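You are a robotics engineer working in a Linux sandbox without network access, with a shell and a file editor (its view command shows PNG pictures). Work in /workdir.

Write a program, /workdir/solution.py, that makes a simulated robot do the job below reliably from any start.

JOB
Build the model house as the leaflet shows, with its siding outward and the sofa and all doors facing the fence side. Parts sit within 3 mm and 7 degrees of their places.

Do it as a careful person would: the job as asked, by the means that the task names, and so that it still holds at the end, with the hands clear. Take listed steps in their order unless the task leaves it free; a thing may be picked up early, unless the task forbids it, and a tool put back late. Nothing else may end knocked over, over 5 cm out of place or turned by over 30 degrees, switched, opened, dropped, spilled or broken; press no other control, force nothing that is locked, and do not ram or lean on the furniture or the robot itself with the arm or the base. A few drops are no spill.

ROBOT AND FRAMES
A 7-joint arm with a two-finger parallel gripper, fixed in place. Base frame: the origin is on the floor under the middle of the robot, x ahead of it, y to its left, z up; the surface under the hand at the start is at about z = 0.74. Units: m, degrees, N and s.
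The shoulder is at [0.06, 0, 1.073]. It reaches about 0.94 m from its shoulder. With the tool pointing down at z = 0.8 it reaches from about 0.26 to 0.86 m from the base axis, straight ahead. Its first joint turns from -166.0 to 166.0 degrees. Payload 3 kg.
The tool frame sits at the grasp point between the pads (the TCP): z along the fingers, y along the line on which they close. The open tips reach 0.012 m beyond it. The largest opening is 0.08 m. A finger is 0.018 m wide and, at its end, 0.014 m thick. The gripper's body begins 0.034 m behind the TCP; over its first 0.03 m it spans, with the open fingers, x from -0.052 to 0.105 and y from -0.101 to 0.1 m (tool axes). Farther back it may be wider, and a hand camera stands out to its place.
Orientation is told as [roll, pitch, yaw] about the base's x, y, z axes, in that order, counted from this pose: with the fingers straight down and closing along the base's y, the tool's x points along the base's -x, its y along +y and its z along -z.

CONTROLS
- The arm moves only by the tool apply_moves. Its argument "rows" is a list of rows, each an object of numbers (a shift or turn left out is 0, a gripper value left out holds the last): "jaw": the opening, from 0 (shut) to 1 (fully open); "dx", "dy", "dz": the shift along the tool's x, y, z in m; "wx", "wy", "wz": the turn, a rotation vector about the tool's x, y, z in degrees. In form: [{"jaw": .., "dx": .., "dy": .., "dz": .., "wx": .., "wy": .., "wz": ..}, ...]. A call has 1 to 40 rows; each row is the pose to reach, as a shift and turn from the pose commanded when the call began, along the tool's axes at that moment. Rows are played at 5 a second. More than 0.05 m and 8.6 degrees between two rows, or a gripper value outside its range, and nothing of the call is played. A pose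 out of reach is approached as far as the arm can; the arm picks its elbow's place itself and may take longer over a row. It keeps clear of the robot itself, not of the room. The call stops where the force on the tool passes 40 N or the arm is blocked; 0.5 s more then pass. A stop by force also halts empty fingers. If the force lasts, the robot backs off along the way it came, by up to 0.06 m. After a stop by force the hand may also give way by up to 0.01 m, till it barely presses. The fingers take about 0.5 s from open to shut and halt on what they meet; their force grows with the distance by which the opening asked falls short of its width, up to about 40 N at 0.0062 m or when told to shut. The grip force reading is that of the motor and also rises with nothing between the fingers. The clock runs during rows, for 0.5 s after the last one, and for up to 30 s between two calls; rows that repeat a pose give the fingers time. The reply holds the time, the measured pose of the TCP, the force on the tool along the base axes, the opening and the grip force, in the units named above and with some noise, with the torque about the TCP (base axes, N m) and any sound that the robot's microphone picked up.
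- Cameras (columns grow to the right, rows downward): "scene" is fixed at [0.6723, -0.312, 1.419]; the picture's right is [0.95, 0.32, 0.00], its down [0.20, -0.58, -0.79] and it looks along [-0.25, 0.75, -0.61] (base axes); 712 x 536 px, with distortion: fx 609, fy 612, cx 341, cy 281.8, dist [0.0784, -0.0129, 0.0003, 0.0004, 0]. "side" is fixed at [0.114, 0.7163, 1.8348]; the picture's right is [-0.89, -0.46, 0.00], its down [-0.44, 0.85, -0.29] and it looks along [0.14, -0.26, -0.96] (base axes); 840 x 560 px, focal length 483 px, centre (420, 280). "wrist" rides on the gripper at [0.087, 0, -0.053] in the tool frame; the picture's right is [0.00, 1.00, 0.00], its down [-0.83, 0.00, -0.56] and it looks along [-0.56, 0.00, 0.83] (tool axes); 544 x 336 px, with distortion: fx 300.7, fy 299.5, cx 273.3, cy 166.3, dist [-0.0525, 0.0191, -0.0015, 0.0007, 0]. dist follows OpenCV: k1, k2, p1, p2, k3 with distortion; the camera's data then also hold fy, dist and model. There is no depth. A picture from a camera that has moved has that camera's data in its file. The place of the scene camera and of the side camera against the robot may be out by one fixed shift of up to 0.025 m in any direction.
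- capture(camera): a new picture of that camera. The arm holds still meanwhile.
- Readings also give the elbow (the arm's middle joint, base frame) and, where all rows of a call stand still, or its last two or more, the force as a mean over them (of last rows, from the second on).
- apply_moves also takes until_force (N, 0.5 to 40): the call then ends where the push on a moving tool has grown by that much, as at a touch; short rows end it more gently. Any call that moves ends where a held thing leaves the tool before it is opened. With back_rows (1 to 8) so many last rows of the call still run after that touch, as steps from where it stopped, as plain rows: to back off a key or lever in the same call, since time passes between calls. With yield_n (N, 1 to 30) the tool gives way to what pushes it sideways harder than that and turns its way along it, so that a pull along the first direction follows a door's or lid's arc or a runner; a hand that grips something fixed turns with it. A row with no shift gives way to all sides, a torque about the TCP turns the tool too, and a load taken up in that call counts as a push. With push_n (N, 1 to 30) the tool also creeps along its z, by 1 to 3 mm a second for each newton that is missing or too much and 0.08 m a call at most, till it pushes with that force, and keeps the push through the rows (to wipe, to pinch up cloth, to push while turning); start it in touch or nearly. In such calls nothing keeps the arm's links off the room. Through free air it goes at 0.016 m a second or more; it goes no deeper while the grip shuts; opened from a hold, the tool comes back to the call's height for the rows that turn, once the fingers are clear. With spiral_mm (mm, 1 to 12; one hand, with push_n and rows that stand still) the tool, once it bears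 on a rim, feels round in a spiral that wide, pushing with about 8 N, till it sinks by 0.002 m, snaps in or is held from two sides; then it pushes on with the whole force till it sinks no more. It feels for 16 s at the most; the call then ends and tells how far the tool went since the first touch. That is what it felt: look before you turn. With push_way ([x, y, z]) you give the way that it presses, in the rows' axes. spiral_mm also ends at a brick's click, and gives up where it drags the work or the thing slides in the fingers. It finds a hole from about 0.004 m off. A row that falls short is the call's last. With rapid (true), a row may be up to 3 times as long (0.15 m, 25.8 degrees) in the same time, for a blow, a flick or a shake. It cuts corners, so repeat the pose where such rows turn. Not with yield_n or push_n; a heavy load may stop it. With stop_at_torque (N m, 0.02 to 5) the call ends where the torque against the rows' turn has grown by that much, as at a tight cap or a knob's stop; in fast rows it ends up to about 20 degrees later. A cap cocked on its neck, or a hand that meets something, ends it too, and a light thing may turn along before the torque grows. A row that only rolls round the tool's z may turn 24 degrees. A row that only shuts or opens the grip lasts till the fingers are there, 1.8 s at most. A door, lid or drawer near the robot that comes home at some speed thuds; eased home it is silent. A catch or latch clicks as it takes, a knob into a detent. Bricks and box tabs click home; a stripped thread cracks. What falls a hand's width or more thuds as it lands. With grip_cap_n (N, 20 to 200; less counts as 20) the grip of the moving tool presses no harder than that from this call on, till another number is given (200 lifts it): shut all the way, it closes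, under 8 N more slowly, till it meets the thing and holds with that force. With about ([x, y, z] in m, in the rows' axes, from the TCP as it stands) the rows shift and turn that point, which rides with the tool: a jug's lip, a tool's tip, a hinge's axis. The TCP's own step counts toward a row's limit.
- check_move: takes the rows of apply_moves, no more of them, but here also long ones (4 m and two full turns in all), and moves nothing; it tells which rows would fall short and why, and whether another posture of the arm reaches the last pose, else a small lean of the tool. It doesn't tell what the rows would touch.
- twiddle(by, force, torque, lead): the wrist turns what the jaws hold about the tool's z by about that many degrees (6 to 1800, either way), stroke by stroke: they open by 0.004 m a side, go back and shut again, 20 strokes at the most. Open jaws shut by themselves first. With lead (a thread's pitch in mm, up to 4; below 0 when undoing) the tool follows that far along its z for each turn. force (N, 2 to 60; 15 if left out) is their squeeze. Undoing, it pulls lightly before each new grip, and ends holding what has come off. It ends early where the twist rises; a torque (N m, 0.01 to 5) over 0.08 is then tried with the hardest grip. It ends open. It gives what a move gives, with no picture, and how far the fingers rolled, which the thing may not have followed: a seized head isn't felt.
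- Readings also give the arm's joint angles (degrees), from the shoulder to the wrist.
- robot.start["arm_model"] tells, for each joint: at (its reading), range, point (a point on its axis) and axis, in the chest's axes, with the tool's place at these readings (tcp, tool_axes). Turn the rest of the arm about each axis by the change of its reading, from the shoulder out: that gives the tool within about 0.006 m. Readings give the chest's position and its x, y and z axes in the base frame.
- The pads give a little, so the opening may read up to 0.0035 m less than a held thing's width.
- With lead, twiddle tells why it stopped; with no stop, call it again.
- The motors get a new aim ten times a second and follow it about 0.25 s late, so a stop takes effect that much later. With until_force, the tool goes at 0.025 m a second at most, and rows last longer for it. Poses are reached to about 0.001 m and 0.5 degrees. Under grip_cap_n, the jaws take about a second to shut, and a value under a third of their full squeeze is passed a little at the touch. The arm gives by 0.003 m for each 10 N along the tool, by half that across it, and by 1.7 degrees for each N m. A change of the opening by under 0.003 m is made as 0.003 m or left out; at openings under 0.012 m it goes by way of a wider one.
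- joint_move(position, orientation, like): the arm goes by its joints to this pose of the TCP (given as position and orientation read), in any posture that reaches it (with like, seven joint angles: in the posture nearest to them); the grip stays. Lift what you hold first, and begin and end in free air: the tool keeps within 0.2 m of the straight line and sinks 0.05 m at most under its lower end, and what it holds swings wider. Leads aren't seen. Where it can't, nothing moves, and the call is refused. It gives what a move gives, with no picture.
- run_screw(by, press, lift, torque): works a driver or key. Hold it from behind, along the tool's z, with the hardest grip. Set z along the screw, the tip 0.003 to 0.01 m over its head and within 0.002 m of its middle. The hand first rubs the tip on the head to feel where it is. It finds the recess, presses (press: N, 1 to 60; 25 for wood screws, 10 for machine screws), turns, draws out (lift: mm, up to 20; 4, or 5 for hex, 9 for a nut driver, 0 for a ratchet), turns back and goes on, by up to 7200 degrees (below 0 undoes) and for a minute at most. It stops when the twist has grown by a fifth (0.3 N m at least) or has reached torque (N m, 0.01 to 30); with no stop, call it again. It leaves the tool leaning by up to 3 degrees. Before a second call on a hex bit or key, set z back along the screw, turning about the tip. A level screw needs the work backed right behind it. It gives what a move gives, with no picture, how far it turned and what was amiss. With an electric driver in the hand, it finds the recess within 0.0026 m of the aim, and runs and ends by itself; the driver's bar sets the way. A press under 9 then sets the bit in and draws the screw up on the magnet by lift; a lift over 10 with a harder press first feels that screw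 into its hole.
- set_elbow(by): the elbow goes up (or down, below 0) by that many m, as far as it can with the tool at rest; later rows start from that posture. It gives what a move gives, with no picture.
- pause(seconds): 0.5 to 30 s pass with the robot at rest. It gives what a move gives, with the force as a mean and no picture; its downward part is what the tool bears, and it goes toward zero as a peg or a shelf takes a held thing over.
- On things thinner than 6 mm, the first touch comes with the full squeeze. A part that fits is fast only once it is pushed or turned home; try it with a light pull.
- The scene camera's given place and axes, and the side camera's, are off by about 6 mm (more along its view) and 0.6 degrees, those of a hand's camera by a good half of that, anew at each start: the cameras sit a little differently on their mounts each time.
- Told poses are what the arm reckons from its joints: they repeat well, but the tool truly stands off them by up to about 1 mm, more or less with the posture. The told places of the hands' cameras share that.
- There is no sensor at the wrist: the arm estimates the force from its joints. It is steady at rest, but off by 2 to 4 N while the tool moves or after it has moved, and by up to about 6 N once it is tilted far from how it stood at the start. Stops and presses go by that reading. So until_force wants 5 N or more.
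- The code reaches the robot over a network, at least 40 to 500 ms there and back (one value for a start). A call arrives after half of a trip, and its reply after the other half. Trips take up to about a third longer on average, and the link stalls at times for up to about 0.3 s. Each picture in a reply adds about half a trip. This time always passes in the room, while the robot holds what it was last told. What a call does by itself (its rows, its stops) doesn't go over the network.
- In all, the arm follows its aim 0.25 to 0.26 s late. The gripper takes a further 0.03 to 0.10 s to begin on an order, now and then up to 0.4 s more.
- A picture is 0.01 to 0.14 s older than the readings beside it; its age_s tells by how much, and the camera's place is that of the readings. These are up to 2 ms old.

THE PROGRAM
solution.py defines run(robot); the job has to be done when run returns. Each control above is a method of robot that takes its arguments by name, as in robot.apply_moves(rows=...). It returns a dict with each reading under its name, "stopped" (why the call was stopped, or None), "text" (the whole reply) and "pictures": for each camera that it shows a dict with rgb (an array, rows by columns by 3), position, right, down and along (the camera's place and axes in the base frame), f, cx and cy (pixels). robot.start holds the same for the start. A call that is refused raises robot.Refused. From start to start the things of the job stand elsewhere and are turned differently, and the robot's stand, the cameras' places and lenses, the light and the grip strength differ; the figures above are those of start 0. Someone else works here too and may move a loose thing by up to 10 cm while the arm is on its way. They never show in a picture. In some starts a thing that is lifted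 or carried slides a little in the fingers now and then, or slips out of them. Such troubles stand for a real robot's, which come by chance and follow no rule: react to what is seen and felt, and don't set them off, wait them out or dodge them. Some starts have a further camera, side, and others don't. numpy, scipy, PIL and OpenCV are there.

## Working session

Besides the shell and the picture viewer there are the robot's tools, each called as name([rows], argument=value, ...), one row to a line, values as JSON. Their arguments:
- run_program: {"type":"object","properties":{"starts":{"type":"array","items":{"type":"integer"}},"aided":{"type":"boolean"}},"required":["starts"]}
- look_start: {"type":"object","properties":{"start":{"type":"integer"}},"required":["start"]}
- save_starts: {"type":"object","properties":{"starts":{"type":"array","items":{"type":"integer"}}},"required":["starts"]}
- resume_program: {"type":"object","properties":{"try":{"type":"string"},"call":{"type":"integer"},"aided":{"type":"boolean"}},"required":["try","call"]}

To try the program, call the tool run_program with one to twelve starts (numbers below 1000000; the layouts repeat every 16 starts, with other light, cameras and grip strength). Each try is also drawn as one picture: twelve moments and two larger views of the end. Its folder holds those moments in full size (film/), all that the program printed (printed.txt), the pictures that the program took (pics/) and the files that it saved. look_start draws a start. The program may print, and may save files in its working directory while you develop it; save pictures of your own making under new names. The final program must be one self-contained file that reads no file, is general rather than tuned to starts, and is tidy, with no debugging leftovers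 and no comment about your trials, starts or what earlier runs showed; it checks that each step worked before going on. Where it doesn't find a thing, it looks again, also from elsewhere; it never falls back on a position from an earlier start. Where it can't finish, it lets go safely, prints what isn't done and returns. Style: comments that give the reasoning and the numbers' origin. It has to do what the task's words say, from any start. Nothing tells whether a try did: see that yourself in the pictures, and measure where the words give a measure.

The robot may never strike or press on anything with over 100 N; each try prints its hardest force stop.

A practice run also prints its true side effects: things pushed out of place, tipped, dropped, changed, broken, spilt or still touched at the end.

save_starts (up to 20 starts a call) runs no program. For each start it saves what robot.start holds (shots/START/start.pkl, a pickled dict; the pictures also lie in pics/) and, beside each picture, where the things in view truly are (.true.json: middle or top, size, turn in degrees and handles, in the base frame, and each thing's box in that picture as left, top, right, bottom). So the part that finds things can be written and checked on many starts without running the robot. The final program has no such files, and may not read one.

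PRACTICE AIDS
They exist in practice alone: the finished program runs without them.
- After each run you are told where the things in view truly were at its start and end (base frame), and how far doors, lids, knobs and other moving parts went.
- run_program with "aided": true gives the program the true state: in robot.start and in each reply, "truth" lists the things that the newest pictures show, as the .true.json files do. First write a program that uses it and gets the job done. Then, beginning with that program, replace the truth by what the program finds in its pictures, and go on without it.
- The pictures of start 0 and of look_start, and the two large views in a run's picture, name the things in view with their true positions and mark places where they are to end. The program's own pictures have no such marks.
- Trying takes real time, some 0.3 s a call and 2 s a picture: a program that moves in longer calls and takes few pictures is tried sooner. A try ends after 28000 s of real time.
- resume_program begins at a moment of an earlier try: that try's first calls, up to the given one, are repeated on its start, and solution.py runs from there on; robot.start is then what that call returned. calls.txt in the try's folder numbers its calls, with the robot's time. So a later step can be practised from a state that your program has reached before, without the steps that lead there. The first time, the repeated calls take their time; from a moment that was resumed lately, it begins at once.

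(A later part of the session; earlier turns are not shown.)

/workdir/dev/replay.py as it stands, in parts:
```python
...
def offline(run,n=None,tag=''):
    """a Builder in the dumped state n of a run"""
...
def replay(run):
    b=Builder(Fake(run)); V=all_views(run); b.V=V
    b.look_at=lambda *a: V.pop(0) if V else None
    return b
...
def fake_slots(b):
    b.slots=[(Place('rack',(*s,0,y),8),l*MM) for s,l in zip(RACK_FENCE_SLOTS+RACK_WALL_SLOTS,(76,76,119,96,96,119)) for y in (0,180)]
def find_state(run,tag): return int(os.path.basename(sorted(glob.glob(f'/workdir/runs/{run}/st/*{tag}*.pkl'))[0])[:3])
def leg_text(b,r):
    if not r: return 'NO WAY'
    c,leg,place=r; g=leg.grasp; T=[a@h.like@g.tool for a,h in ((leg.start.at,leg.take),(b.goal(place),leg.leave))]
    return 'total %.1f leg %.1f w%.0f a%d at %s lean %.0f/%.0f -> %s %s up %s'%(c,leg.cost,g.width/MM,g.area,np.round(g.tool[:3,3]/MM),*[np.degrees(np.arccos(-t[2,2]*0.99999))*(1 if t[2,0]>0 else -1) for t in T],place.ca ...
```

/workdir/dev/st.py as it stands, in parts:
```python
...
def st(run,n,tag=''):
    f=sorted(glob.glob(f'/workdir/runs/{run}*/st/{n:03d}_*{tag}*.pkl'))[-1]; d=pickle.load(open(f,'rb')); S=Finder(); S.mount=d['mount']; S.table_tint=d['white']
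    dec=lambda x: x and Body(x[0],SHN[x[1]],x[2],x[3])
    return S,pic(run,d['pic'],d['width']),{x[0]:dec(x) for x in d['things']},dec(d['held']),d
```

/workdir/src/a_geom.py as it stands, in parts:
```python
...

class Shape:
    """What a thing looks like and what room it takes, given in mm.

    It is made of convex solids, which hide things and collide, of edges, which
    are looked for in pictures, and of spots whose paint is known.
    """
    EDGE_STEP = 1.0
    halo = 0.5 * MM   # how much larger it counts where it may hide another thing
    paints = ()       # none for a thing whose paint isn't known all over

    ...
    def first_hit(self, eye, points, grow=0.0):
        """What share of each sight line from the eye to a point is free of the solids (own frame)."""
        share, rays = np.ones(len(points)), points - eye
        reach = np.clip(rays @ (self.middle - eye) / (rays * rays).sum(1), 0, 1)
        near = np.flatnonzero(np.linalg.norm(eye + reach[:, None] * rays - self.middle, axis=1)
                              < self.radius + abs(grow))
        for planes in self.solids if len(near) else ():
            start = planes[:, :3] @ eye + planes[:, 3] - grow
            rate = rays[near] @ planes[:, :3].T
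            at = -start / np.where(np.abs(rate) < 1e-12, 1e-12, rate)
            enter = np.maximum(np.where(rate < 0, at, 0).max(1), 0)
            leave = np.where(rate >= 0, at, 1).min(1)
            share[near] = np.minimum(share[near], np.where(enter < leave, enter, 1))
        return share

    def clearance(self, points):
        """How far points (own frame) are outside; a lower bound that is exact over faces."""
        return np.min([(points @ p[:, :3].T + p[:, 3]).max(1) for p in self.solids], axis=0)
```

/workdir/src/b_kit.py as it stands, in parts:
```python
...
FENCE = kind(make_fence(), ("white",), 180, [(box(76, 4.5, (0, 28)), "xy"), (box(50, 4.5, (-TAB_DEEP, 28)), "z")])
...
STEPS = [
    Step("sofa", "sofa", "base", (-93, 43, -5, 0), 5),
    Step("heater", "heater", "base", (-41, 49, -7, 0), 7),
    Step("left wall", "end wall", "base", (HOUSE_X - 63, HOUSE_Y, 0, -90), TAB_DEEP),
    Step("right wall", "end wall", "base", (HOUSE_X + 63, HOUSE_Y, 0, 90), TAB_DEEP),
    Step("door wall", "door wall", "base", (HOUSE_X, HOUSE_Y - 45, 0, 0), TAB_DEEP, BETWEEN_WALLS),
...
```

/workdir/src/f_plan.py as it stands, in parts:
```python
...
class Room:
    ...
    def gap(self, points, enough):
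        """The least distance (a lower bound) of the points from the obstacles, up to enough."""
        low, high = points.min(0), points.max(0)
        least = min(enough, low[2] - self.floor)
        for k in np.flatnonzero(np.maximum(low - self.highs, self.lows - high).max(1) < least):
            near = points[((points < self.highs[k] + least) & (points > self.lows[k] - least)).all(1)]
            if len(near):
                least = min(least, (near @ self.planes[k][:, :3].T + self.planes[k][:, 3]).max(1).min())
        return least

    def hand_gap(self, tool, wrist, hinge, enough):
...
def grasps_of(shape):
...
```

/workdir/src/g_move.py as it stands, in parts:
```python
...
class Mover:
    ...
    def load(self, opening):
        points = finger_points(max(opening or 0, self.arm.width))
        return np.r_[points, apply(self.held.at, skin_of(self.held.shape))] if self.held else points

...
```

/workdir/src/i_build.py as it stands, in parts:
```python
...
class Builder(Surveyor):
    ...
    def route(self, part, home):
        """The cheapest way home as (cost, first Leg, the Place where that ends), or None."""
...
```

```bash
cd /workdir && cat src/i_build.py; cat dev/hooks.py dev/x_log.py dev/build.py dev/replay.py dev/x_resume.py dev/lg.sh
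```

```text
# ---------------------------------------------------------------- building

# Leeways for a fit, in mm along and degrees about the axes of the base frame or, in hand, of the tool.
LEVEL = (3, 3, 0.5, 0.1, 0.1, 1)
PLAY = (0.5, 0.5, 0.1, 0.1, 0.1, 0.4)
IN_RACK = (2, 2, 0.3, 0.7, 0.7, 1)
IN_HAND = (0.7, 0.15, 0.3, 0.3, 0.8, 0.3)
SLIPPED = (2, 0.15, 2, 0.3, 2, 0.3)
SEATED = (1, 1, 1.5, 1, 1, 2)
# N. A touch is the least that the force reading tells; much more turns a wall in the fingers.
TOUCH, PUSH = 5, 10
EASY = 5   # the cost of a carry that no detour could better by much


class Builder(Surveyor):
    """Takes the parts to their places."""

    def __init__(self, robot):
        super().__init__(robot)
        self.built = {"base": "base", "rack": "rack"}   # the name of the thing that each finished step used

    def build(self):
        for step in [step for step in STEPS if step.name not in self.built]:
            for _ in range(6):
                try:
                    self.do(step)
                    break
                except Trouble as trouble:
                    print(f"{step.name}: {trouble}")
                    self.recover()
            else:
                raise Trouble(f"the {step.name} couldn't be built in")

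    def recover(self):
        if self.held:
            raise Trouble("still holding")
        self.arm.go([raised(self.arm.aim, STANDOFF)])

    def spot(self, place):
        """The level frame of a Place."""
        return (self.things[self.built[place.carrier]] if place.carrier else self.top).at @ place.at

    def goal(self, place):
        return self.spot(place) @ place.rest

    def do(self, step):
        parts = [b for b in self.things.values() if b.shape is step.shape and b.name not in self.built.values()]
        place = None
        while place is not step.place:
            routes = [route for route in (self.route(self.things[part.name], step.place) for part in parts) if route]
            if not routes:
                raise Trouble("there is no way to take it to its place")
            _, leg, place = min(routes, key=lambda route: route[0])
            self.take(leg)
            self.set_down(leg, place)
        self.built[step.name] = leg.start.name

    def free_spots(self, room, count=3):
        """The roomiest spots of the table within easy reach, well apart (mm, in its frame)."""
        spots = np.array([(x, y, 0) for x in range(-500, 501, 25) for y in range(-270, 151, 25)], float)
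        points = apply(self.top.at, spots * MM)
        reach = np.linalg.norm((points - SHOULDER)[:, :2], axis=1)
        merit = np.array([room.gap(point[None], 0.15) for point in points]) - 0.25 * np.abs(reach - 0.5)
        for _ in range(count):
            best = spots[merit.argmax()]
            merit[np.linalg.norm(spots - best, axis=1) < 120] = -np.inf
            yield best

    def parks(self, part):
        """Places where a part can be set down, to be taken another way."""
        long = (part.shape.high - part.shape.low)[0]
        out = [slot for slot, room in self.slots if part.shape not in LOOSE.values() and long <= room
               and all(apart(self.goal(slot), body.at)[0] > 0.01 for body in self.things.values())]
        for spot, (rest, cost) in itertools.product(self.free_spots(self.room(part.name, -1)), rests_of(part.shape)):
            upright = rest[2, 2] > 0.999
            yaws = range(0, max(part.shape.period, 1) if upright else 360, 45)
            out += [Place(None, (*spot, yaw), 0, rest=rest, cost=cost) for yaw in yaws]
        return out

    def route(self, part, home):
        """The cheapest way home as (cost, first Leg, the Place where that ends), or None."""
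        room = self.room(part.name)
        stands = [Stand(part, room), Stand(part.moved(self.goal(home)), room)]
        leg = stands[0].carry_to(stands[1])
        if leg and leg.cost < EASY:
            return leg.cost, leg, home
        parks = self.parks(part)
        stands += [Stand(part.moved(self.goal(place)), room) for place in parks]
        way = cheapest_way(stands, np.array([0, 0] + [place.cost for place in parks]))
        return way and (*way[:2], [None, home, *parks][way[2]])

    def see_carrier(self, views, name):
        """Measures anew what stands on the table under the named thing, then that thing itself."""
        under = name
        while self.carriers[under]:
            under = self.carriers[under]
        body, _ = self.sight.fit(views, self.standing(self.things[under]), self.others(under), LEVEL, (5, 3, 2))
        self.follow(body)
        if under != name:
            self.follow(self.sight.fit(views, self.things[name], self.others(name), PLAY, (3, 2))[0])
        return Finding(body, *self.sight.quality(views, body, self.others(under)))

    def see_part(self, views, part):
        """A Finding of a part about where it was."""
        near = turned_about_middle(part.shape, part.at, Z, (-8, -4, 0, 4, 8) if part.shape.period else [0])
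        return self.sight.locate(views, part, self.others(part.name), near, 8 * MM)[0]

    def take(self, leg):
        name, like, grasp = leg.start.name, leg.take.like, leg.grasp
        self.travel(raised(leg.start.at @ like @ grasp.tool, STANDOFF), leg.take.opening)
        views = [self.arm.look()]
        if self.carriers[name]:
            part, _ = self.sight.fit(views, self.things[name], self.others(name), IN_RACK, (6, 4, 2))
            found = Finding(part, *self.sight.quality(views, part, self.others(name)))
        else:
            found = self.see_part(views, self.things[name])
        if found.merit < LIKELY:
            self.find_again(name)
            raise Trouble("it isn't where it was")
        self.follow(found.body)
        tool = found.body.at @ like @ grasp.tool
        self.arm.go([raised(tool, 0.75 * STANDOFF)])
        if not self.arm.go([tool], row=0.005, until_force=PUSH):
            raise Trouble("the fingers met something")
        self.arm.learn()
        # Closing centres the part between the pads and squares it; along the pads it stays put.
        off = step_of(inv(self.arm.at) @ tool) * [1, 0, 1, 0, 1, 0]
        self.arm.grip(0)
        if not -4.5 * MM < self.arm.width - grasp.width < 1.5 * MM:
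            self.arm.grip(leg.take.opening)
            raise Trouble("the jaws didn't close on it")
        self.held = Body(name, found.body.shape, from_step(off) @ inv(grasp.tool), held=True)
        self.arm.gripping = True
        del self.things[name]
        self.lift(0.045)

    def lift(self, height):
        """Straight up, slowly at first."""
        self.arm.play([raised(self.arm.aim, h) for h in (0.003, 0.008, 0.015, (0.015 + height) / 2, height)])

    def see_held(self, view):
        """Measures how the part sits in the fingers; it may have slid along the pads."""
        held, others = self.held, self.others(self.held.name)
        near, _ = self.sight.fit([view], held, others, IN_HAND, (4, 2))
        stayed = Finding(near, *self.sight.quality([view], near, others))
        starts = [turn(Y, a) @ held.at for a in np.arange(-12, 13, 3)]
        slid = self.sight.locate([view], held, others, starts, 14 * MM, SLIPPED, (X, Z))[0]
        moved = np.linalg.norm(apply(slid.body.at, held.shape.hull) - apply(held.at, held.shape.hull), axis=1).max()
        self.held = slid.body if moved > 3 * MM and slid.merit > stayed.merit + 0.15 else stayed.body
        return stayed, slid

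    def set_down(self, leg, place):
        def tool_for(offset):
            return self.goal(place) @ offset @ leg.leave.like @ inv(self.held.at)

        def miss():
            return (self.arm.at @ self.held.at - self.goal(place))[:3, 3]

        def height():
            return miss()[2]

        def look():
            view = self.arm.look()
            self.see_carrier([view], self.built[place.carrier])
            self.see_held(view)

        def lower(force):
            self.arm.go([tool_for(shift(z=-2.5 * MM))], row=1.2 * MM, until_force=force)

        self.travel(raised(tool_for(place.lead_in[0]), 0.02))
        look()
        for attempt in range(6):
            if height() > place.entry + 5 * MM:
                self.arm.go([tool_for(place.lead_in[0])], row=0.012)
                if not self.arm.go([tool_for(p) for p in place.lead_in[1:]], row=3 * MM, until_force=TOUCH):
                    look()
                    continue
                self.arm.learn()
            else:
                self.arm.go([tool_for(shift(z=place.entry + 8 * MM))], row=4 * MM)
                self.arm.go([tool_for(shift(z=place.entry + 3 * MM))], row=3 * MM)
            lower(TOUCH)
            if height() > place.seat:
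                look()
            if height() > place.entry - 1.5 * MM and np.linalg.norm(miss()[:2]) < 1.2 * MM:
                self.arm.feel_down(PUSH, 3 * MM)
                look()
            if place.seat < height() < place.entry - 1.5 * MM:
                self.arm.go([raised(self.arm.aim, -height() - 2.5 * MM)], row=1.2 * MM, until_force=PUSH)
            if height() < place.seat:
                break
        else:
            raise Trouble("it doesn't go in")
        name = self.held.name
        self.put(Body(name, self.held.shape, self.goal(place)), self.built[place.carrier])
        self.held = None
        self.arm.grip(leg.leave.opening)
        self.lift(STANDOFF)
        self.check_placed(name, place)

    def check_placed(self, name, place):
        views = [self.arm.look()]
        self.see_carrier(views, self.built[place.carrier])
        part, _ = self.sight.fit(views, self.things[name], self.others(name), SEATED, (5, 3, 2))
        found = Finding(part, *self.sight.quality(views, part, self.others(name)))
        return found


def run(robot):
    builder = Builder(robot)
    try:
        builder.survey()
        builder.build()
    except Trouble as trouble:
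        print(f"Not finished: {trouble}.")
_wrap(Surveyor, 'candidates', after=lambda s, r, c, v, name, *a: L('cand', name, [_F(f) for f in r]))
_wrap(Surveyor, 'confirm', after=lambda s, r, c, v, f: L('  confirm', f.body.name, r is not None))
_wrap(Surveyor, 'calibrate', after=lambda s, r, c: L('calibrated', fmt(inv(TOLD_MOUNT) @ s.sight.mount), 'table %.4f' % s.table, _vs_truth(s.things['base'], s)))
_wrap(Surveyor, 'survey', after=lambda s, r, c: (L('surveyed', [(b.name, _sn(b.shape), round(wrap(yaw_of(b.at) - yaw_of(s.things['rack'].at)))) for b in s.things.values() if 'wall' in b.name]), _dump(s, 'survey')))
_wrap(Mover, 'go_round', before=lambda s, *a: L('GO ROUND'))
def _leg(s, leg):
    g = leg.grasp; T = [b.at @ h.like @ g.tool for b, h in ((leg.start, leg.take), (leg.end, leg.leave))]
    L('TAKE', leg.start.name, 'c%.1f w%.0f at %s lean %.0f/%.0f j7 %.0f/%.0f' % (leg.cost, g.width / MM, np.round(g.tool[:3, 3] / MM), *[np.degrees(np.arccos(-t[2, 2] * 0.99999)) for t in T], *[reach_for(t)[0][6] for t in T]))
_wrap(Builder, 'take', before=_leg, after=lambda s, r, c, leg: L('  taken w %.1f off %s' % (s.arm.width / MM, fmt(s.held.at @ leg.grasp.tool))))
_wrap(Builder, 'do', before=lambda s, step: _dump(s, 'do_' + step.name.replace(' ', '_')))
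_wrap(Builder, 'see_part', after=lambda s, r, c, v, p: (L('  see_part', _F(r), fmt(inv(p.at) @ r.body.at), _vs_truth(r.body, s)), _dump(s, 'part')))
_wrap(Builder, 'see_carrier', before=lambda s, v, n: dict(s.things), after=lambda s, r, c, v, n: L('  see_carrier', r.body.name, _F(r), fmt(inv(c[r.body.name].at) @ r.body.at)))
_wrap(Builder, 'check_placed', before=lambda s, n, p: None, after=lambda s, r, c, n, p: (L('  PLACED', n, _F(r), fmt(inv(s.things[n].at) @ r.body.at), _vs_truth(r.body, s)), _dump(s, 'placed')))
def _after_go(s, r, c, path, opening=None, row=0, **o):
    if o.get('until_force'): L('  push%d' % o['until_force'], 'ok' if r else 'STOP', 'at-end %s F %s' % (np.round((s.at[:3, 3] - path[-1][:3, 3]) * 1000, 1), s.force))
_wrap(Arm, 'go', after=_after_go)

_wrap(Builder, 'see_held', before=lambda s, v: s.held, after=lambda s, r, c, v: (L('  see_held', _F(r[0]), fmt(r[0].body.at @ inv(c.at)), '| slid', _F(r[1]), fmt(r[1].body.at @ inv(c.at)), 'SLID' if s.held is r[1].body else '', _vs_truth(s.held.moved(s.arm.at @ s.held.at), s)), _dump(s, 'held')))
_wrap(Arm, 'feel_down', before=lambda s, *a: s.at, after=lambda s, r, c, *a: L('  SPIRAL', np.round((s.at - c)[:3, 3] * 1000, 1), fmt(inv(c) @ s.at)))
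_wrap(Surveyor, 'fences_on', after=lambda s, r, c, *a: L('  fences_on', [_F(f) for f in r]))
_wrap(Surveyor, 'walls_on', after=lambda s, r, c, *a: L('  walls_on', [_F(f) for f in r]))
def _drop_views(s):
    if s.held and not s.arm.gripping:
        p = apply(s.arm.at @ s.held.at, s.held.shape.middle); L('DROPPED', s.held.name, np.round(p, 3)); _dump(s, 'drop'); h, s.held = s.held, None
        p[2] = s.table + 0.02; s.unknown = 0.1
        for a in (0, 60, -60):
            s.look_at(p, 0.3, 65, [bearing(p) + a, bearing(p) + a / 2]); _dump(s, 'dropview')
        s.held = h
_wrap(Builder, 'recover', before=_drop_views)
# ---- development logging
import pickle, time, traceback, os
_LOG = []
_S = {'n': 0, 't': 0, 'truth': None}
def L(*a):
    with open('log.txt', 'a') as f: print('[%d %.0fs cpu%.0f]' % (_S['n'], _S['t'], time.process_time()), *a, file=f)
def fmt(a):
    s = step_of(a); return ' '.join('%.1f' % v for v in np.r_[s[:3] * 1000, np.degrees(s[3:])])
class _R:
    def __init__(s, r): s.r = r; s.start = r.start; s.Refused = r.Refused
    def __getattr__(s, k):
        f = getattr(s.r, k)
        def g(**kw):
            _S['n'] += 1
            try: rep = f(**kw)
            except s.r.Refused as e: L('REFUSED', k, e); raise
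            if rep.get('t'): _S['t'] = rep['t']
            if k == 'capture':
                _S['truth'] = rep.get('truth'); _S['pic'] = _S['n']
            else:
                extra = {a: b for a, b in kw.items() if a != 'rows'}
                txt = rep['text']; snd = [l for l in txt.split('\n') if 'sound' in l.lower() or 'heard' in l.lower()]
                if k != 'apply_moves' or (rep['stopped'] and 'as much as was asked' not in rep['stopped']) or snd or 'short' in txt:
                    L('  call', k, extra if k != 'joint_move' else '', 'stopped:', rep['stopped'], snd, 'F', rep.get('ft_force'), 'w', rep.get('grip_width'), 'j', rep.get('joint angles'), txt[:200] if 'short' in txt else '')
                with open('calls.log', 'a') as fh: print(_S['n'], k, extra, len(kw.get('rows', [])), rep['position'], rep['orientation'], rep['ft_force'], rep['grip_width'], rep['joint angles'], rep['stopped'], file=fh)
            return rep
        return g
def _wrap(cls, name, before=None, after=None):
    f = getattr(cls, name)
    def g(self, *a, **k):
        c = before(self, *a, **k) if before else None
        r = f(self, *a, **k)
        if after: after(self, r, c, *a, **k)
        return r
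    setattr(cls, name, g)
def _F(f): return 'e%.2f p%.2f' % (f.edges, f.paint)
_SHAPES = {**KINDS, 'base': BASE, 'rack': RACK, 'full rack': FULL_RACK, 'leaflet': LEAFLET, 'surroundings': SURROUNDINGS}
def _sn(sh): return [k for k, v in _SHAPES.items() if v is sh][0]
def _dump(b, tag):
    enc = lambda x: x and (x.name, _sn(x.shape), x.at, x.held)
    os.makedirs('st', exist_ok=True)
    pickle.dump(dict(things=[enc(x) for x in b.things.values()], carriers=dict(b.carriers), held=enc(b.held), mount=b.sight.mount, white=b.sight.table_tint,
        table=b.table, built=dict(getattr(b, 'built', {})), width=b.arm.width, skew=b.arm.skew, aim=b.arm.aim, at=b.arm.at, truth=_S['truth'], pic=_S.get('pic'),
        top=b.top.at if b.top else None), open('st/%03d_%s.pkl' % (_S['n'], tag), 'wb'))
def _vs_truth(body, b):
    body = body.moved(inv(b.arm.skew) @ body.at)
    best = None
    for t in _S['truth'] or []:
        if not isinstance(t, dict) or 'centre' not in t: continue
        c = apply(body.at, body.shape.hull); c = (c.min(0) + c.max(0)) / 2 if 0 else apply(body.at, body.shape.middle); d = c - t['centre']
        if abs(max(t['size']) - (body.shape.high - body.shape.low).max()) < 0.004 and (best is None or np.linalg.norm(d) < np.linalg.norm(best[0])): best = d, wrap(yaw_of(body.at) - t['yaw'], min(body.shape.period, 180) or 1e-9), t.get('tilt')
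    return 'vs truth %s yaw %.1f tilt %s' % (np.round(best[0] * 1000, 1), best[1], best[2]) if best else ''
#HOOKS
_run = run
def run(robot):
    try: _run(_R(robot))
    except Exception: L(traceback.format_exc()); print(traceback.format_exc()[-600:])
    L('END')
"""build.py [final] [state=RUN:N] [extra dev modules]: concatenates src modules (+ logging unless final) into solution.py"""
import sys,os,glob,base64
parts=[open(f).read().strip('\n') for f in sorted(glob.glob('/workdir/src/*.py'))]
args=sys.argv[1:]
if 'final' not in args:
    parts.append(open('/workdir/dev/x_log.py').read().replace('#HOOKS',open('/workdir/dev/hooks.py').read()))
    for m in args:
        if m.startswith('state='):
            r,n=m[6:].split(':'); f=sorted(glob.glob(f'/workdir/runs/{r}*/st/{int(n):03d}_*.pkl'))[0]; print(f)
            parts.append('import base64\n_STATE=pickle.loads(base64.b64decode(%r))\n'%base64.b64encode(open(f,'rb').read())+open('/workdir/dev/x_resume.py').read())
        else: parts.append(open(f'/workdir/dev/{m}.py').read())
open('/workdir/solution.py','w').write('\n\n\n'.join(parts)+'\n')
compile(open('/workdir/solution.py').read(),'solution.py','exec')
"""dev: offline survey from a run's recorded pictures"""
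exec(open('/workdir/dev/st.py').read())
for _m in sorted(glob.glob('/workdir/src/[g-z]_*.py')): exec(compile(open(_m).read(),_m,'exec'),globals())
def all_views(run):
    r=glob.glob(f'/workdir/runs/{run}*')[0]; return [pic(run,int(l.split()[0])) for l in open(r+'/calls.txt') if 'capture' in l]
class Fake:
    class Refused(Exception): pass
    def __init__(s,run):
        k=int(run.split('start')[1])%16; s.start=pickle.load(open(f'/workdir/shots/{k}/start.pkl','rb')); s.start.setdefault('stopped',None)
def offline(run,n=None,tag=''):
    """a Builder in the dumped state n of a run"""
    b=Builder(Fake(run))
    if n is not None:
        f=sorted(glob.glob(f'/workdir/runs/{run}*/st/{n:03d}_*{tag}*.pkl'))[0]; d=pickle.load(open(f,'rb')); dec=lambda x: x and Body(x[0],SHN[x[1]],x[2],x[3])
        b.things={x[0]:dec(x) for x in d['things']}; b.carriers=d['carriers']; b.held=dec(d['held']); b.sight.mount=d['mount']; b.sight.table_tint=d['white']
        b.table=d['table']; b.built={'base':'base','rack':'rack',**d['built']}; b.arm.aim=d['aim']; b.arm.at=d['at']; b.arm.width=d['width']; b.arm.skew=d['skew']; b.unknown=TALLEST['loose part']; b.views=[]; b.d=d
        b.top=Body('table',TABLE_TOP,d['top'] if 'top' in d else b.things['leaflet'].at@shift(0,-0.09)); b.put(Body('surroundings',SURROUNDINGS,b.top.at))
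    return b
def replay(run):
    b=Builder(Fake(run)); V=all_views(run); b.V=V
    b.look_at=lambda *a: V.pop(0) if V else None
    return b
def mosaic(b,views,frame,xr=(-0.8,0.8),yr=(-0.75,0.4),res=0.003):
    xs,ys=np.meshgrid(np.arange(*xr,res),np.arange(yr[1],yr[0],-res)); P=apply(frame,np.c_[xs.ravel(),ys.ravel(),0*xs.ravel()]); P[:,2]=b.table
    out=np.zeros((len(P),3)); best=np.full(len(P),9.)
    for v in views:
        q=apply(inv(v.tool@b.sight.mount),P); uv,ok=v.pixels(q); ok&=uv[:,1]<FINGER_ROW; dist=np.linalg.norm(q,axis=1); ok&=dist<best
        out[ok]=sample(v.rgb,uv[ok]); best[ok]=dist[ok]
    im=np.ascontiguousarray((255*(out.reshape(xs.shape+(3,))[:,:,::-1]/255)**0.75).astype(np.uint8))
    px=lambda p:(np.c_[(apply(inv(frame),p)[:,0]-xr[0])/res,(yr[1]-apply(inv(frame),p)[:,1])/res]).astype(np.int32)
    return im,px
def fake_slots(b):
    b.slots=[(Place('rack',(*s,0,y),8),l*MM) for s,l in zip(RACK_FENCE_SLOTS+RACK_WALL_SLOTS,(76,76,119,96,96,119)) for y in (0,180)]
def find_state(run,tag): return int(os.path.basename(sorted(glob.glob(f'/workdir/runs/{run}/st/*{tag}*.pkl'))[0])[:3])
def leg_text(b,r):
    if not r: return 'NO WAY'
    c,leg,place=r; g=leg.grasp; T=[a@h.like@g.tool for a,h in ((leg.start.at,leg.take),(b.goal(place),leg.leave))]
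    return 'total %.1f leg %.1f w%.0f a%d at %s lean %.0f/%.0f -> %s %s up %s'%(c,leg.cost,g.width/MM,g.area,np.round(g.tool[:3,3]/MM),*[np.degrees(np.arccos(-t[2,2]*0.99999))*(1 if t[2,0]>0 else -1) for t in T],place.carrier,np.round(place.at[:2,3]/MM),np.round(place.rest[2,:3],1))
def _restore(b):
    d = _STATE; dec = lambda x: x and Body(x[0], _SHAPES[x[1]], x[2], x[3])
    b.things = {x[0]: dec(x) for x in d['things']}; b.carriers = d['carriers']; b.held = dec(d['held']); b.sight.mount = d['mount']; b.sight.table_tint = d['white']
    b.table = d['table']; b.built = {'base': 'base', 'rack': 'rack', **d['built']}; b.arm.gripping = bool(b.held); b.arm.aim = d['aim']; b.arm.skew = d['skew']; b.arm.at = d['skew'] @ b.arm.at; b.unknown = TALLEST['loose part']; b.views = []
    b.top = Body('table', TABLE_TOP, d['top'] if 'top' in d else b.things['leaflet'].at @ shift(0, -0.09))
    b.put(Body('surroundings', SURROUNDINGS, b.top.at))
    return b
Surveyor.survey = _restore
#!/bin/bash
# lg.sh run [from-line-pattern]
sed 's/^\[\([0-9]*\) [0-9]*s cpu[0-9]*\]/\1/' /workdir/runs/$1/log.txt | grep -v "cand \|confirm\|_on \[" | sed 's/-0\.0\b/0/g; s/ 0\.0\b/ 0/g; s/  */ /g' | cut -c1-${2:-170}
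```

View /workdir/start0/pics/000_scene.png

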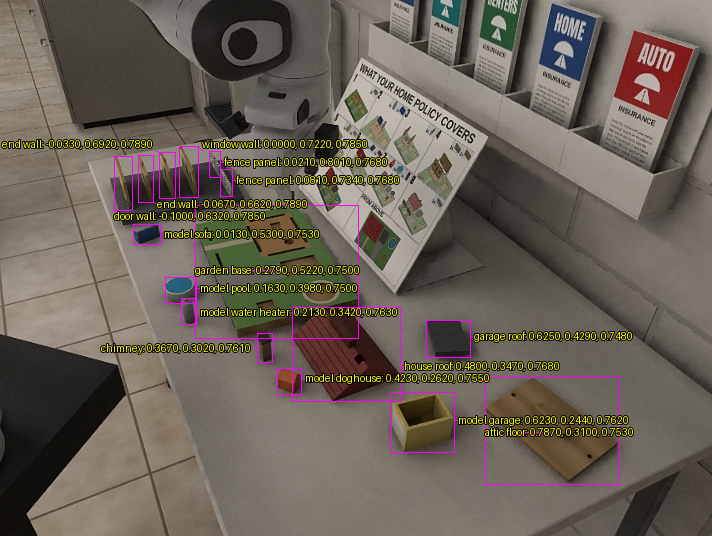

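```bash
cd /workdir && cat dev/st.py; cat /tmp/p.py; cat dev/ed.py; ls runs; ls runs/017_start2 runs/017_start2/st | head -60
```

```text
"""dev: load a dumped state. st(run,n) -> (S, view, things, held, d)"""
exec(open('/workdir/dev/data.py').read())
import json
SHN={**KINDS,'base':BASE,'rack':RACK,'full rack':FULL_RACK,'leaflet':LEAFLET,'surroundings':SURROUNDINGS}
def pic(run,n,width=0.08):
    r=glob.glob(f'/workdir/runs/{run}*')[0]; caps=[int(l.split()[0]) for l in open(r+'/calls.txt') if 'capture' in l]
    F=sorted(glob.glob(r+'/pics/*_wrist.json'),key=lambda f:int(os.path.basename(f).split('_')[0])); f=F[caps.index(n)-len(caps)]; p=json.load(open(f)); p['rgb']=cv2.imread(f[:-4]+'png')[:,:,::-1].copy()
    v=View(p,width); v.tool0=v.tool.copy(); return v
def st(run,n,tag=''):
    f=sorted(glob.glob(f'/workdir/runs/{run}*/st/{n:03d}_*{tag}*.pkl'))[-1]; d=pickle.load(open(f,'rb')); S=Finder(); S.mount=d['mount']; S.table_tint=d['white']
    dec=lambda x: x and Body(x[0],SHN[x[1]],x[2],x[3])
    return S,pic(run,d['pic'],d['width']),{x[0]:dec(x) for x in d['things']},dec(d['held']),d
exec(open('/workdir/dev/replay.py').read())
import resource
for run in sys.argv[1:]:
    b=offline(run,find_state(run,'survey'),'survey'); fake_slots(b); print(run)
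    for step in STEPS:
        t0=time.time(); parts=[x for x in b.things.values() if x.shape is step.shape and x.name not in b.built.values()]
        for k in range(4):
            rs=[r for r in (b.route(b.things[p.name],step.place) for p in parts) if r]
            r=min(rs,key=lambda r:r[0]) if rs else None
            print('  %-12s'%step.name,leg_text(b,r),'%.1fs'%(time.time()-t0))
            if not r: break
            parts=[r[1].start]; b.put(r[1].start.moved(b.goal(r[2])),r[2].carrier and b.built[r[2].carrier])
            if r[2] is step.place: b.built[step.name]=r[1].start.name; break
print(resource.getrusage(0).ru_maxrss/1e3)
def sub(f,a,b):
    f='/workdir/'+f; s=open(f).read(); assert s.count(a)==1,(f,a,s.count(a)); open(f,'w').write(s.replace(a,b))
def cut(f,a,b,new):
    f='/workdir/'+f; s=open(f).read(); i=s.index(a); j=s.index(b,i) if b else len(s); open(f,'w').write(s[:i]+new+s[j:])
002_start3
003_start3
004_start3
005_start10
006_start10
007_start10
008_start0
008_start1
008_start10
008_start11
008_start2
008_start3
008_start4
008_start5
008_start6
008_start7
008_start8
008_start9
009_start4
010_start4
011_start10
011_start4
012_start10
012_start4
013_start4
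014_start10
014_start4
015_start10
016_start10
017_start0
017_start1
017_start2
017_start3
017_start5
017_start6
017_start7
017_start9
runs/017_start2:
calls.log
calls.txt
film
film.png
log.txt
pics
printed.txt
solution.py
st

runs/017_start2/st:
047_do_sofa.pkl
047_survey.pkl
049_part.pkl
055_held.pkl
061_do_heater.pkl
061_placed.pkl
063_part.pkl
069_held.pkl
075_do_left_wall.pkl
075_placed.pkl
083_held.pkl
089_do_right_wall.pkl
089_placed.pkl
097_held.pkl
103_do_door_wall.pkl
103_placed.pkl
111_held.pkl
117_do_window_wall.pkl
117_placed.pkl
126_held.pkl
132_do_garage.pkl
132_placed.pkl
134_part.pkl
140_held.pkl
146_do_attic_floor.pkl
146_placed.pkl
148_part.pkl
154_held.pkl
160_do_garage_roof.pkl
160_placed.pkl
162_part.pkl
168_held.pkl
174_do_house_roof.pkl
174_placed.pkl
177_part.pkl
180_do_house_roof.pkl
182_part.pkl
188_held.pkl
194_do_pool.pkl
194_placed.pkl
196_part.pkl
201_drop.pkl
203_dropview.pkl
205_dropview.pkl
207_dropview.pkl
```

```bash
cd /workdir && cat > /tmp/p2.py <<'E'
exec(open('/workdir/dev/replay.py').read())
import cProfile,pstats
run='017_start1'
n=find_state(run,'do_right_fence')
b=offline(run,n,'do_right'); fake_slots(b)
step=[s for s in STEPS if s.name=='right fence'][0]
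print(len(grasps_of(FENCE)[0]))
def f():
    for nm in ('fence 1','fence 2'):
        t0=time.time(); r=b.route(b.things[nm],step.place); print(nm,leg_text(b,r),time.time()-t0)
cProfile.run('f()','/tmp/prof'); pstats.Stats('/tmp/prof').sort_stats('cumtime').print_stats(18)
E
python /tmp/p2.py 2>&1 | cut -c1-150 | tail -32
```

```text
9250
fence 1 total 4.6 leg 0.4 w4 a256 at [ 0.  0. 23.] lean -0/-0 -> rack [ 0. 68.] up [0. 0. 1.] 42.31500053405762
fence 2 total 4.6 leg 0.4 w4 a256 at [ 0.  0. 23.] lean -0/-0 -> rack [ 0. 68.] up [0. 0. 1.] 42.526931047439575
Mon Dec 28 14:29:48 2026    /tmp/prof

         14137645 function calls (13992183 primitive calls) in 84.842 seconds

   Ordered by: cumulative time
   List reduced from 266 to 18 due to restriction <18>

   ncalls  tottime  percall  cumtime  percall filename:lineno(function)
        1    0.000    0.000   84.842   84.842 {built-in method builtins.exec}
        1    0.000    0.000   84.842   84.842 <string>:1(<module>)
        1    0.001    0.001   84.842   84.842 /tmp/p2.py:8(f)
        2    0.002    0.001   84.840   42.420 /workdir/src/i_build.py:80(route)
       82    0.044    0.001   80.715    0.984 f_plan:236(carry_to)
     6122    0.013    0.000   80.653    0.013 {built-in method builtins.all}
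    16356    0.020    0.000   80.612    0.005 f_plan:244(<genexpr>)
    17142    0.134    0.000   80.603    0.005 f_plan:219(hold)
    11856    0.591    0.000   80.402    0.007 f_plan:194(judge)
        2    0.059    0.029   68.847   34.423 f_plan:249(cheapest_way)
    20374   11.437    0.001   57.052    0.003 a_geom:200(clearance)
  1227143   53.030    0.000   53.030    0.000 {method 'reduce' of 'numpy.ufunc' objects}
   414294    0.211    0.000   48.028    0.000 {method 'max' of 'numpy.ndarray' objects}
192052/46784    0.098    0.000   18.261    0.000 {built-in method builtins.min}
    49260    4.429    0.000   11.518    0.000 f_plan:52(gap)
    19544    0.057    0.000   11.384    0.001 f_plan:206(<genexpr>)
    10340    2.259    0.000    8.155    0.001 e_arm:21(reach_for)
```

```bash
cd /workdir && PYTHONPATH=. python - <<'E'
from dev.ed import *
sub('src/a_geom.py','''        return np.min([(points @ p[:, :3].T + p[:, 3]).max(1) for p in self.solids], axis=0)''','''        return np.min([outside(planes, points) for planes in self.solids], axis=0)''')
sub('src/a_geom.py','''class Shape:
''','''def outside(planes, points):
    """How far points are outside a convex solid; a lower bound that is exact over its faces."""
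    return (planes[:, :3] @ points.T + planes[:, 3:]).max(0)


class Shape:
''')
sub('src/a_geom.py','''        """How far points (own frame) are outside; a lower bound that is exact over faces."""
''','''        """How far points (own frame) are outside all the solids."""
''')
sub('src/a_geom.py','''            start = planes[:, :3] @ eye + planes[:, 3] - grow
            rate = rays[near] @ planes[:, :3].T
            at = -start / np.where(np.abs(rate) < 1e-12, 1e-12, rate)
            enter = np.maximum(np.where(rate < 0, at, 0).max(1), 0)
            leave = np.where(rate >= 0, at, 1).min(1)
''','''            start = planes[:, :3] @ eye + planes[:, 3] - grow
            rate = planes[:, :3] @ rays[near].T
            at = -start[:, None] / np.where(np.abs(rate) < 1e-12, 1e-12, rate)
            enter = np.maximum(np.where(rate < 0, at, 0).max(0), 0)
            leave = np.where(rate >= 0, at, 1).min(0)
''')
sub('src/f_plan.py','''        low, high = points.min(0), points.max(0)
        least = min(enough, low[2] - self.floor)
        for k in np.flatnonzero(np.maximum(low - self.highs, self.lows - high).max(1) < least):
            near = points[((points < self.highs[k] + least) & (points > self.lows[k] - least)).all(1)]
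            if len(near):
                least = min(least, (near @ self.planes[k][:, :3].T + self.planes[k][:, 3]).max(1).min())
        return least
''','''        axes = np.ascontiguousarray(points.T)
        low, high = axes.min(1), axes.max(1)
        least = min(enough, low[2] - self.floor)
        for k in np.flatnonzero(np.maximum(low - self.highs, self.lows - high).max(1) < least):
            near = ((axes < self.highs[k, :, None] + least) & (axes > self.lows[k, :, None] - least)).all(0)
            if near.any():
                least = min(least, outside(self.planes[k], points[near]).min())
        return least
''')
E
python /tmp/p2.py 2>&1 | cut -c1-150 | tail -28
```

```text
Mon Dec 28 14:30:30 2026    /tmp/prof

         14806865 function calls (14661403 primitive calls) in 27.928 seconds

   Ordered by: cumulative time
   List reduced from 268 to 18 due to restriction <18>

   ncalls  tottime  percall  cumtime  percall filename:lineno(function)
        1    0.000    0.000   27.928   27.928 {built-in method builtins.exec}
        1    0.000    0.000   27.928   27.928 <string>:1(<module>)
        1    0.001    0.001   27.928   27.928 /tmp/p2.py:8(f)
        2    0.002    0.001   27.925   13.963 /workdir/src/i_build.py:80(route)
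       82    0.029    0.000   23.412    0.286 f_plan:237(carry_to)
     6122    0.009    0.000   23.382    0.004 {built-in method builtins.all}
    16356    0.013    0.000   23.345    0.001 f_plan:245(<genexpr>)
    17142    0.096    0.000   23.339    0.001 f_plan:220(hold)
    11856    0.525    0.000   23.195    0.002 f_plan:195(judge)
        2    0.060    0.030   18.470    9.235 f_plan:250(cheapest_way)
192052/46784    0.085    0.000   11.430    0.000 {built-in method builtins.min}
    19544    0.049    0.000    8.263    0.000 f_plan:207(<genexpr>)
    10340    2.245    0.000    8.155    0.001 e_arm:21(reach_for)
   315586    5.186    0.000    6.997    0.000 a_geom:111(outside)
    20374    0.117    0.000    6.990    0.000 a_geom:205(clearance)
    49260    2.599    0.000    4.983    0.000 f_plan:52(gap)
  1379330    4.478    0.000    4.478    0.000 {method 'reduce' of 'numpy.ufunc' objects}
    56644    0.050    0.000    3.114    0.000 f_plan:205(<genexpr>)
```

```bash
cd /workdir && grep -l "isn't where" runs/*/printed.txt; cat > /tmp/m.py <<'E'
import pickle,glob,sys,numpy as np
for run,nm in (('017_start2','house roof'),('017_start9','attic'),('017_start7','attic'),('017_start1','attic')):
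    out=[]
    for f in sorted(glob.glob(f'/workdir/runs/{run}/st/*.pkl')):
        d=pickle.load(open(f,'rb'))
        for t in d['truth'] or []:
            if isinstance(t,dict) and nm in t.get('name',''): out.append((f.split('/')[-1][:-4],np.round(t['centre'],3).tolist(),t['yaw']))
    print(run,nm); last=None
    for o in out:
        if o[1:]!=last: print('   ',o)
        else: prev=o[0]
        last=o[1:]
    print([o[0][:3] for o in out])
E
python /tmp/m.py; grep -h "TAKE\|DROP\|left the tool" runs/017_start[279]/log.txt | cut -c1-110 | grep -B1 "left the tool"
```

```text
runs/011_start4/printed.txt
runs/017_start2/printed.txt
runs/017_start6/printed.txt
runs/017_start7/printed.txt
017_start2 house roof
    ('047_do_sofa', [0.381, 0.149, 0.768], 133.0)
    ('177_part', [0.412, 0.221, 0.768], 137.0)
    ('188_held', [0.259, 0.538, 0.907], -55.0)
    ('194_do_pool', [0.26, 0.537, 0.858], -55.0)
['047', '047', '049', '055', '061', '061', '063', '069', '075', '075', '083', '089', '089', '097', '103', '103', '111', '117', '117', '126', '132', '132', '134', '140', '146', '146', '148', '154', '160', '160', '162', '168', '174', '174', '177', '180', '182', '188', '194', '194', '196', '201', '203', '205', '207']
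017_start9 attic
    ('037_do_sofa', [0.558, -0.084, 0.753], -91.0)
['037', '037', '039', '045', '051', '051', '054', '060', '066', '066', '074', '080', '080', '086', '088', '090', '092']
017_start7 attic
    ('030_do_sofa', [0.625, 0.32, 0.753], 136.0)
    ('133_part', [0.568, 0.311, 0.753], 135.0)
    ('136_do_attic_floor', [0.561, 0.31, 0.753], 135.0)
    ('146_held', [0.326, 0.556, 0.874], -43.0)
    ('152_do_garage_roof', [0.326, 0.556, 0.835], -43.0)
['030', '030', '032', '038', '042', '044', '047', '047', '049', '055', '061', '061', '069', '075', '075', '083', '089', '089', '097', '103', '103', '111', '117', '117', '119', '125', '131', '131', '133', '136', '139', '146', '152', '152', '154', '161', '167', '167', '169', '173', '175', '177', '179']
017_start1 attic
    ('032_do_sofa', [0.794, 0.217, 0.753], 44.0)
    ('143_held', [0.321, 0.512, 0.874], 133.0)
    ('149_do_garage_roof', [0.321, 0.514, 0.835], 132.0)
    ('205_held', [0.32, 0.514, 0.835], 132.0)
['032', '032', '034', '041', '047', '047', '049', '055', '061', '061', '069', '075', '075', '083', '089', '089', '097', '103', '103', '112', '118', '118', '120', '126', '130', '132', '135', '135', '137', '143', '149', '149', '151', '157', '163', '163', '165', '171', '177', '177', '179', '185', '191', '191', '193', '199', '203', '205', '208', '208', '210', '216', '222', '222', '230', '236', '244', '248', '252', '252', '260', '264', '266', '269']
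[194 433s cpu61] TAKE pool c1.9 w50 at [ 5.  0. 20.] lean 0/0 j7 -5/-60
[201 449s cpu62]   call apply_moves {} stopped: stopped in row 10: the held thing left the tool; the commanded
--
[167 346s cpu51] TAKE house roof c0.5 w12 at [-8.  0. 54.] lean 0/0 j7 -26/-71
[173 357s cpu51]   call apply_moves {} stopped: stopped in row 5: the held thing left the tool; the commanded 
--
[80 175s cpu45] TAKE wall 3 c0.2 w6 at [ 0.  0. 57.] lean 0/0 j7 -51/18
[86 186s cpu45]   call apply_moves {} stopped: stopped in row 5: the held thing left the tool; the commanded p
```

```bash
cd /workdir && cat dev/data.py; grep -n "^def " dev/geo.py; python - <<'E'
exec(open('/workdir/dev/replay.py').read())
ims=[]
for run,ns in (('017_start9',(88,90,92)),('017_start2',(203,205,207))):
    for n in ns:
        S,v,th,h,d=st(run,n,'dropview'); ims.append((255*(v.rgb[:,:,::-1]/255)**0.8).astype(np.uint8))
cv2.imwrite('/tmp/a.png',np.vstack([np.hstack(ims[:3]),np.hstack(ims[3:])]))
print([t for t in d['truth'] if 'pool' in t['name']])
E
```

```text
"""dev: survey data with true poses"""
exec(open('/workdir/dev/geo.py').read())
for _m in ('d_find','e_arm','f_plan'): exec(compile(open(f'/workdir/src/{_m}.py').read(),_m,'exec'),globals())
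sys.path.insert(0,'/workdir'); import lay,time
np.set_printoptions(suppress=True,linewidth=170,precision=3)
TK={'garden base':'base','fence panel':'fence','model sofa':'sofa','model water heater':'heater','model garage':'garage','model pool':'pool','model doghouse':'doghouse'}
SH={**KINDS,'base':BASE,'rack':RACK}
def true_bodies(s):
    cwd=os.getcwd(); os.chdir('/workdir'); T=lay.truth(s%16); os.chdir(cwd); out=[]
    for k,t in enumerate(T):
        n=TK.get(t['name'],t['name']); sh=SH[n]; z=t['foot_top_z'][0]-sh.low[2]
        out.append(Body(n+str(k),sh,flat(*t['centre'][:2],z,t['yaw']))); out[-1].kind=n
    e=[b for b in out if b.kind=='end wall']; r=Body('rack',SH['rack'],flat(*(e[0].at[:3,3]+e[1].at[:3,3])/2,yaw_of(e[0].at))); r.kind='rack'
    return out+[r]
def survey(s,run='008'):
    V=[]
    for p,w,at,j in pickle.load(open(f'/workdir/runs/{run}_start{s}/views.pkl','rb')):
        v=View(p,w); v.tool0=v.tool.copy(); V.append(v)
    return V
def calibrated(s):
    m,white,L=pickle.load(open('/workdir/dev/cal008.pkl','rb'))[s]; S=Finder(); S.mount=m; B=[]
    for n,k,at in L: k=TK.get(k,k); B.append(Body(n,SH[k],at)); B[-1].kind=k
    return survey(s),S,B,white
LEAF={0:(-52,161,5),1:(2,169,2),2:(-7,207,6),3:(58,206,-2),4:(34,161,1),5:(22,167,1),6:(-38,148,2),7:(48,186,7),8:(39,147,1),9:(45,151,-3),10:(-42,212,-12),11:(33,168,-10)}
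3:def load(*mods):
8:def views(pat):
13:def bundle(S,V,bodies,sig,reaches=(8,6,4,3,2,2,2,2),mount=True,vs=(0.2,0.02),fix=(),use=None,cut=1.0):
39:def fmt(a):
41:def report(rec,bodies,i,minw=4):
50:def draw(S,v,bodies,sc=2,fix=(),crop=None):
58:def tile(ims,cols,out='/tmp/a.png'):
62:def rectify(S,v,at,xr,yr,res=0.2,plane='xy',c=0):
67:def steps(S,v,at,a,b,thr=3):
[{'name': 'model pool', 'centre': [0.39, 0.386, 0.765], 'size': [0.05, 0.05, 0.02], 'yaw': 58.0, 'tilt': 0, 'foot_top_z': [0.755, 0.775]}]
```

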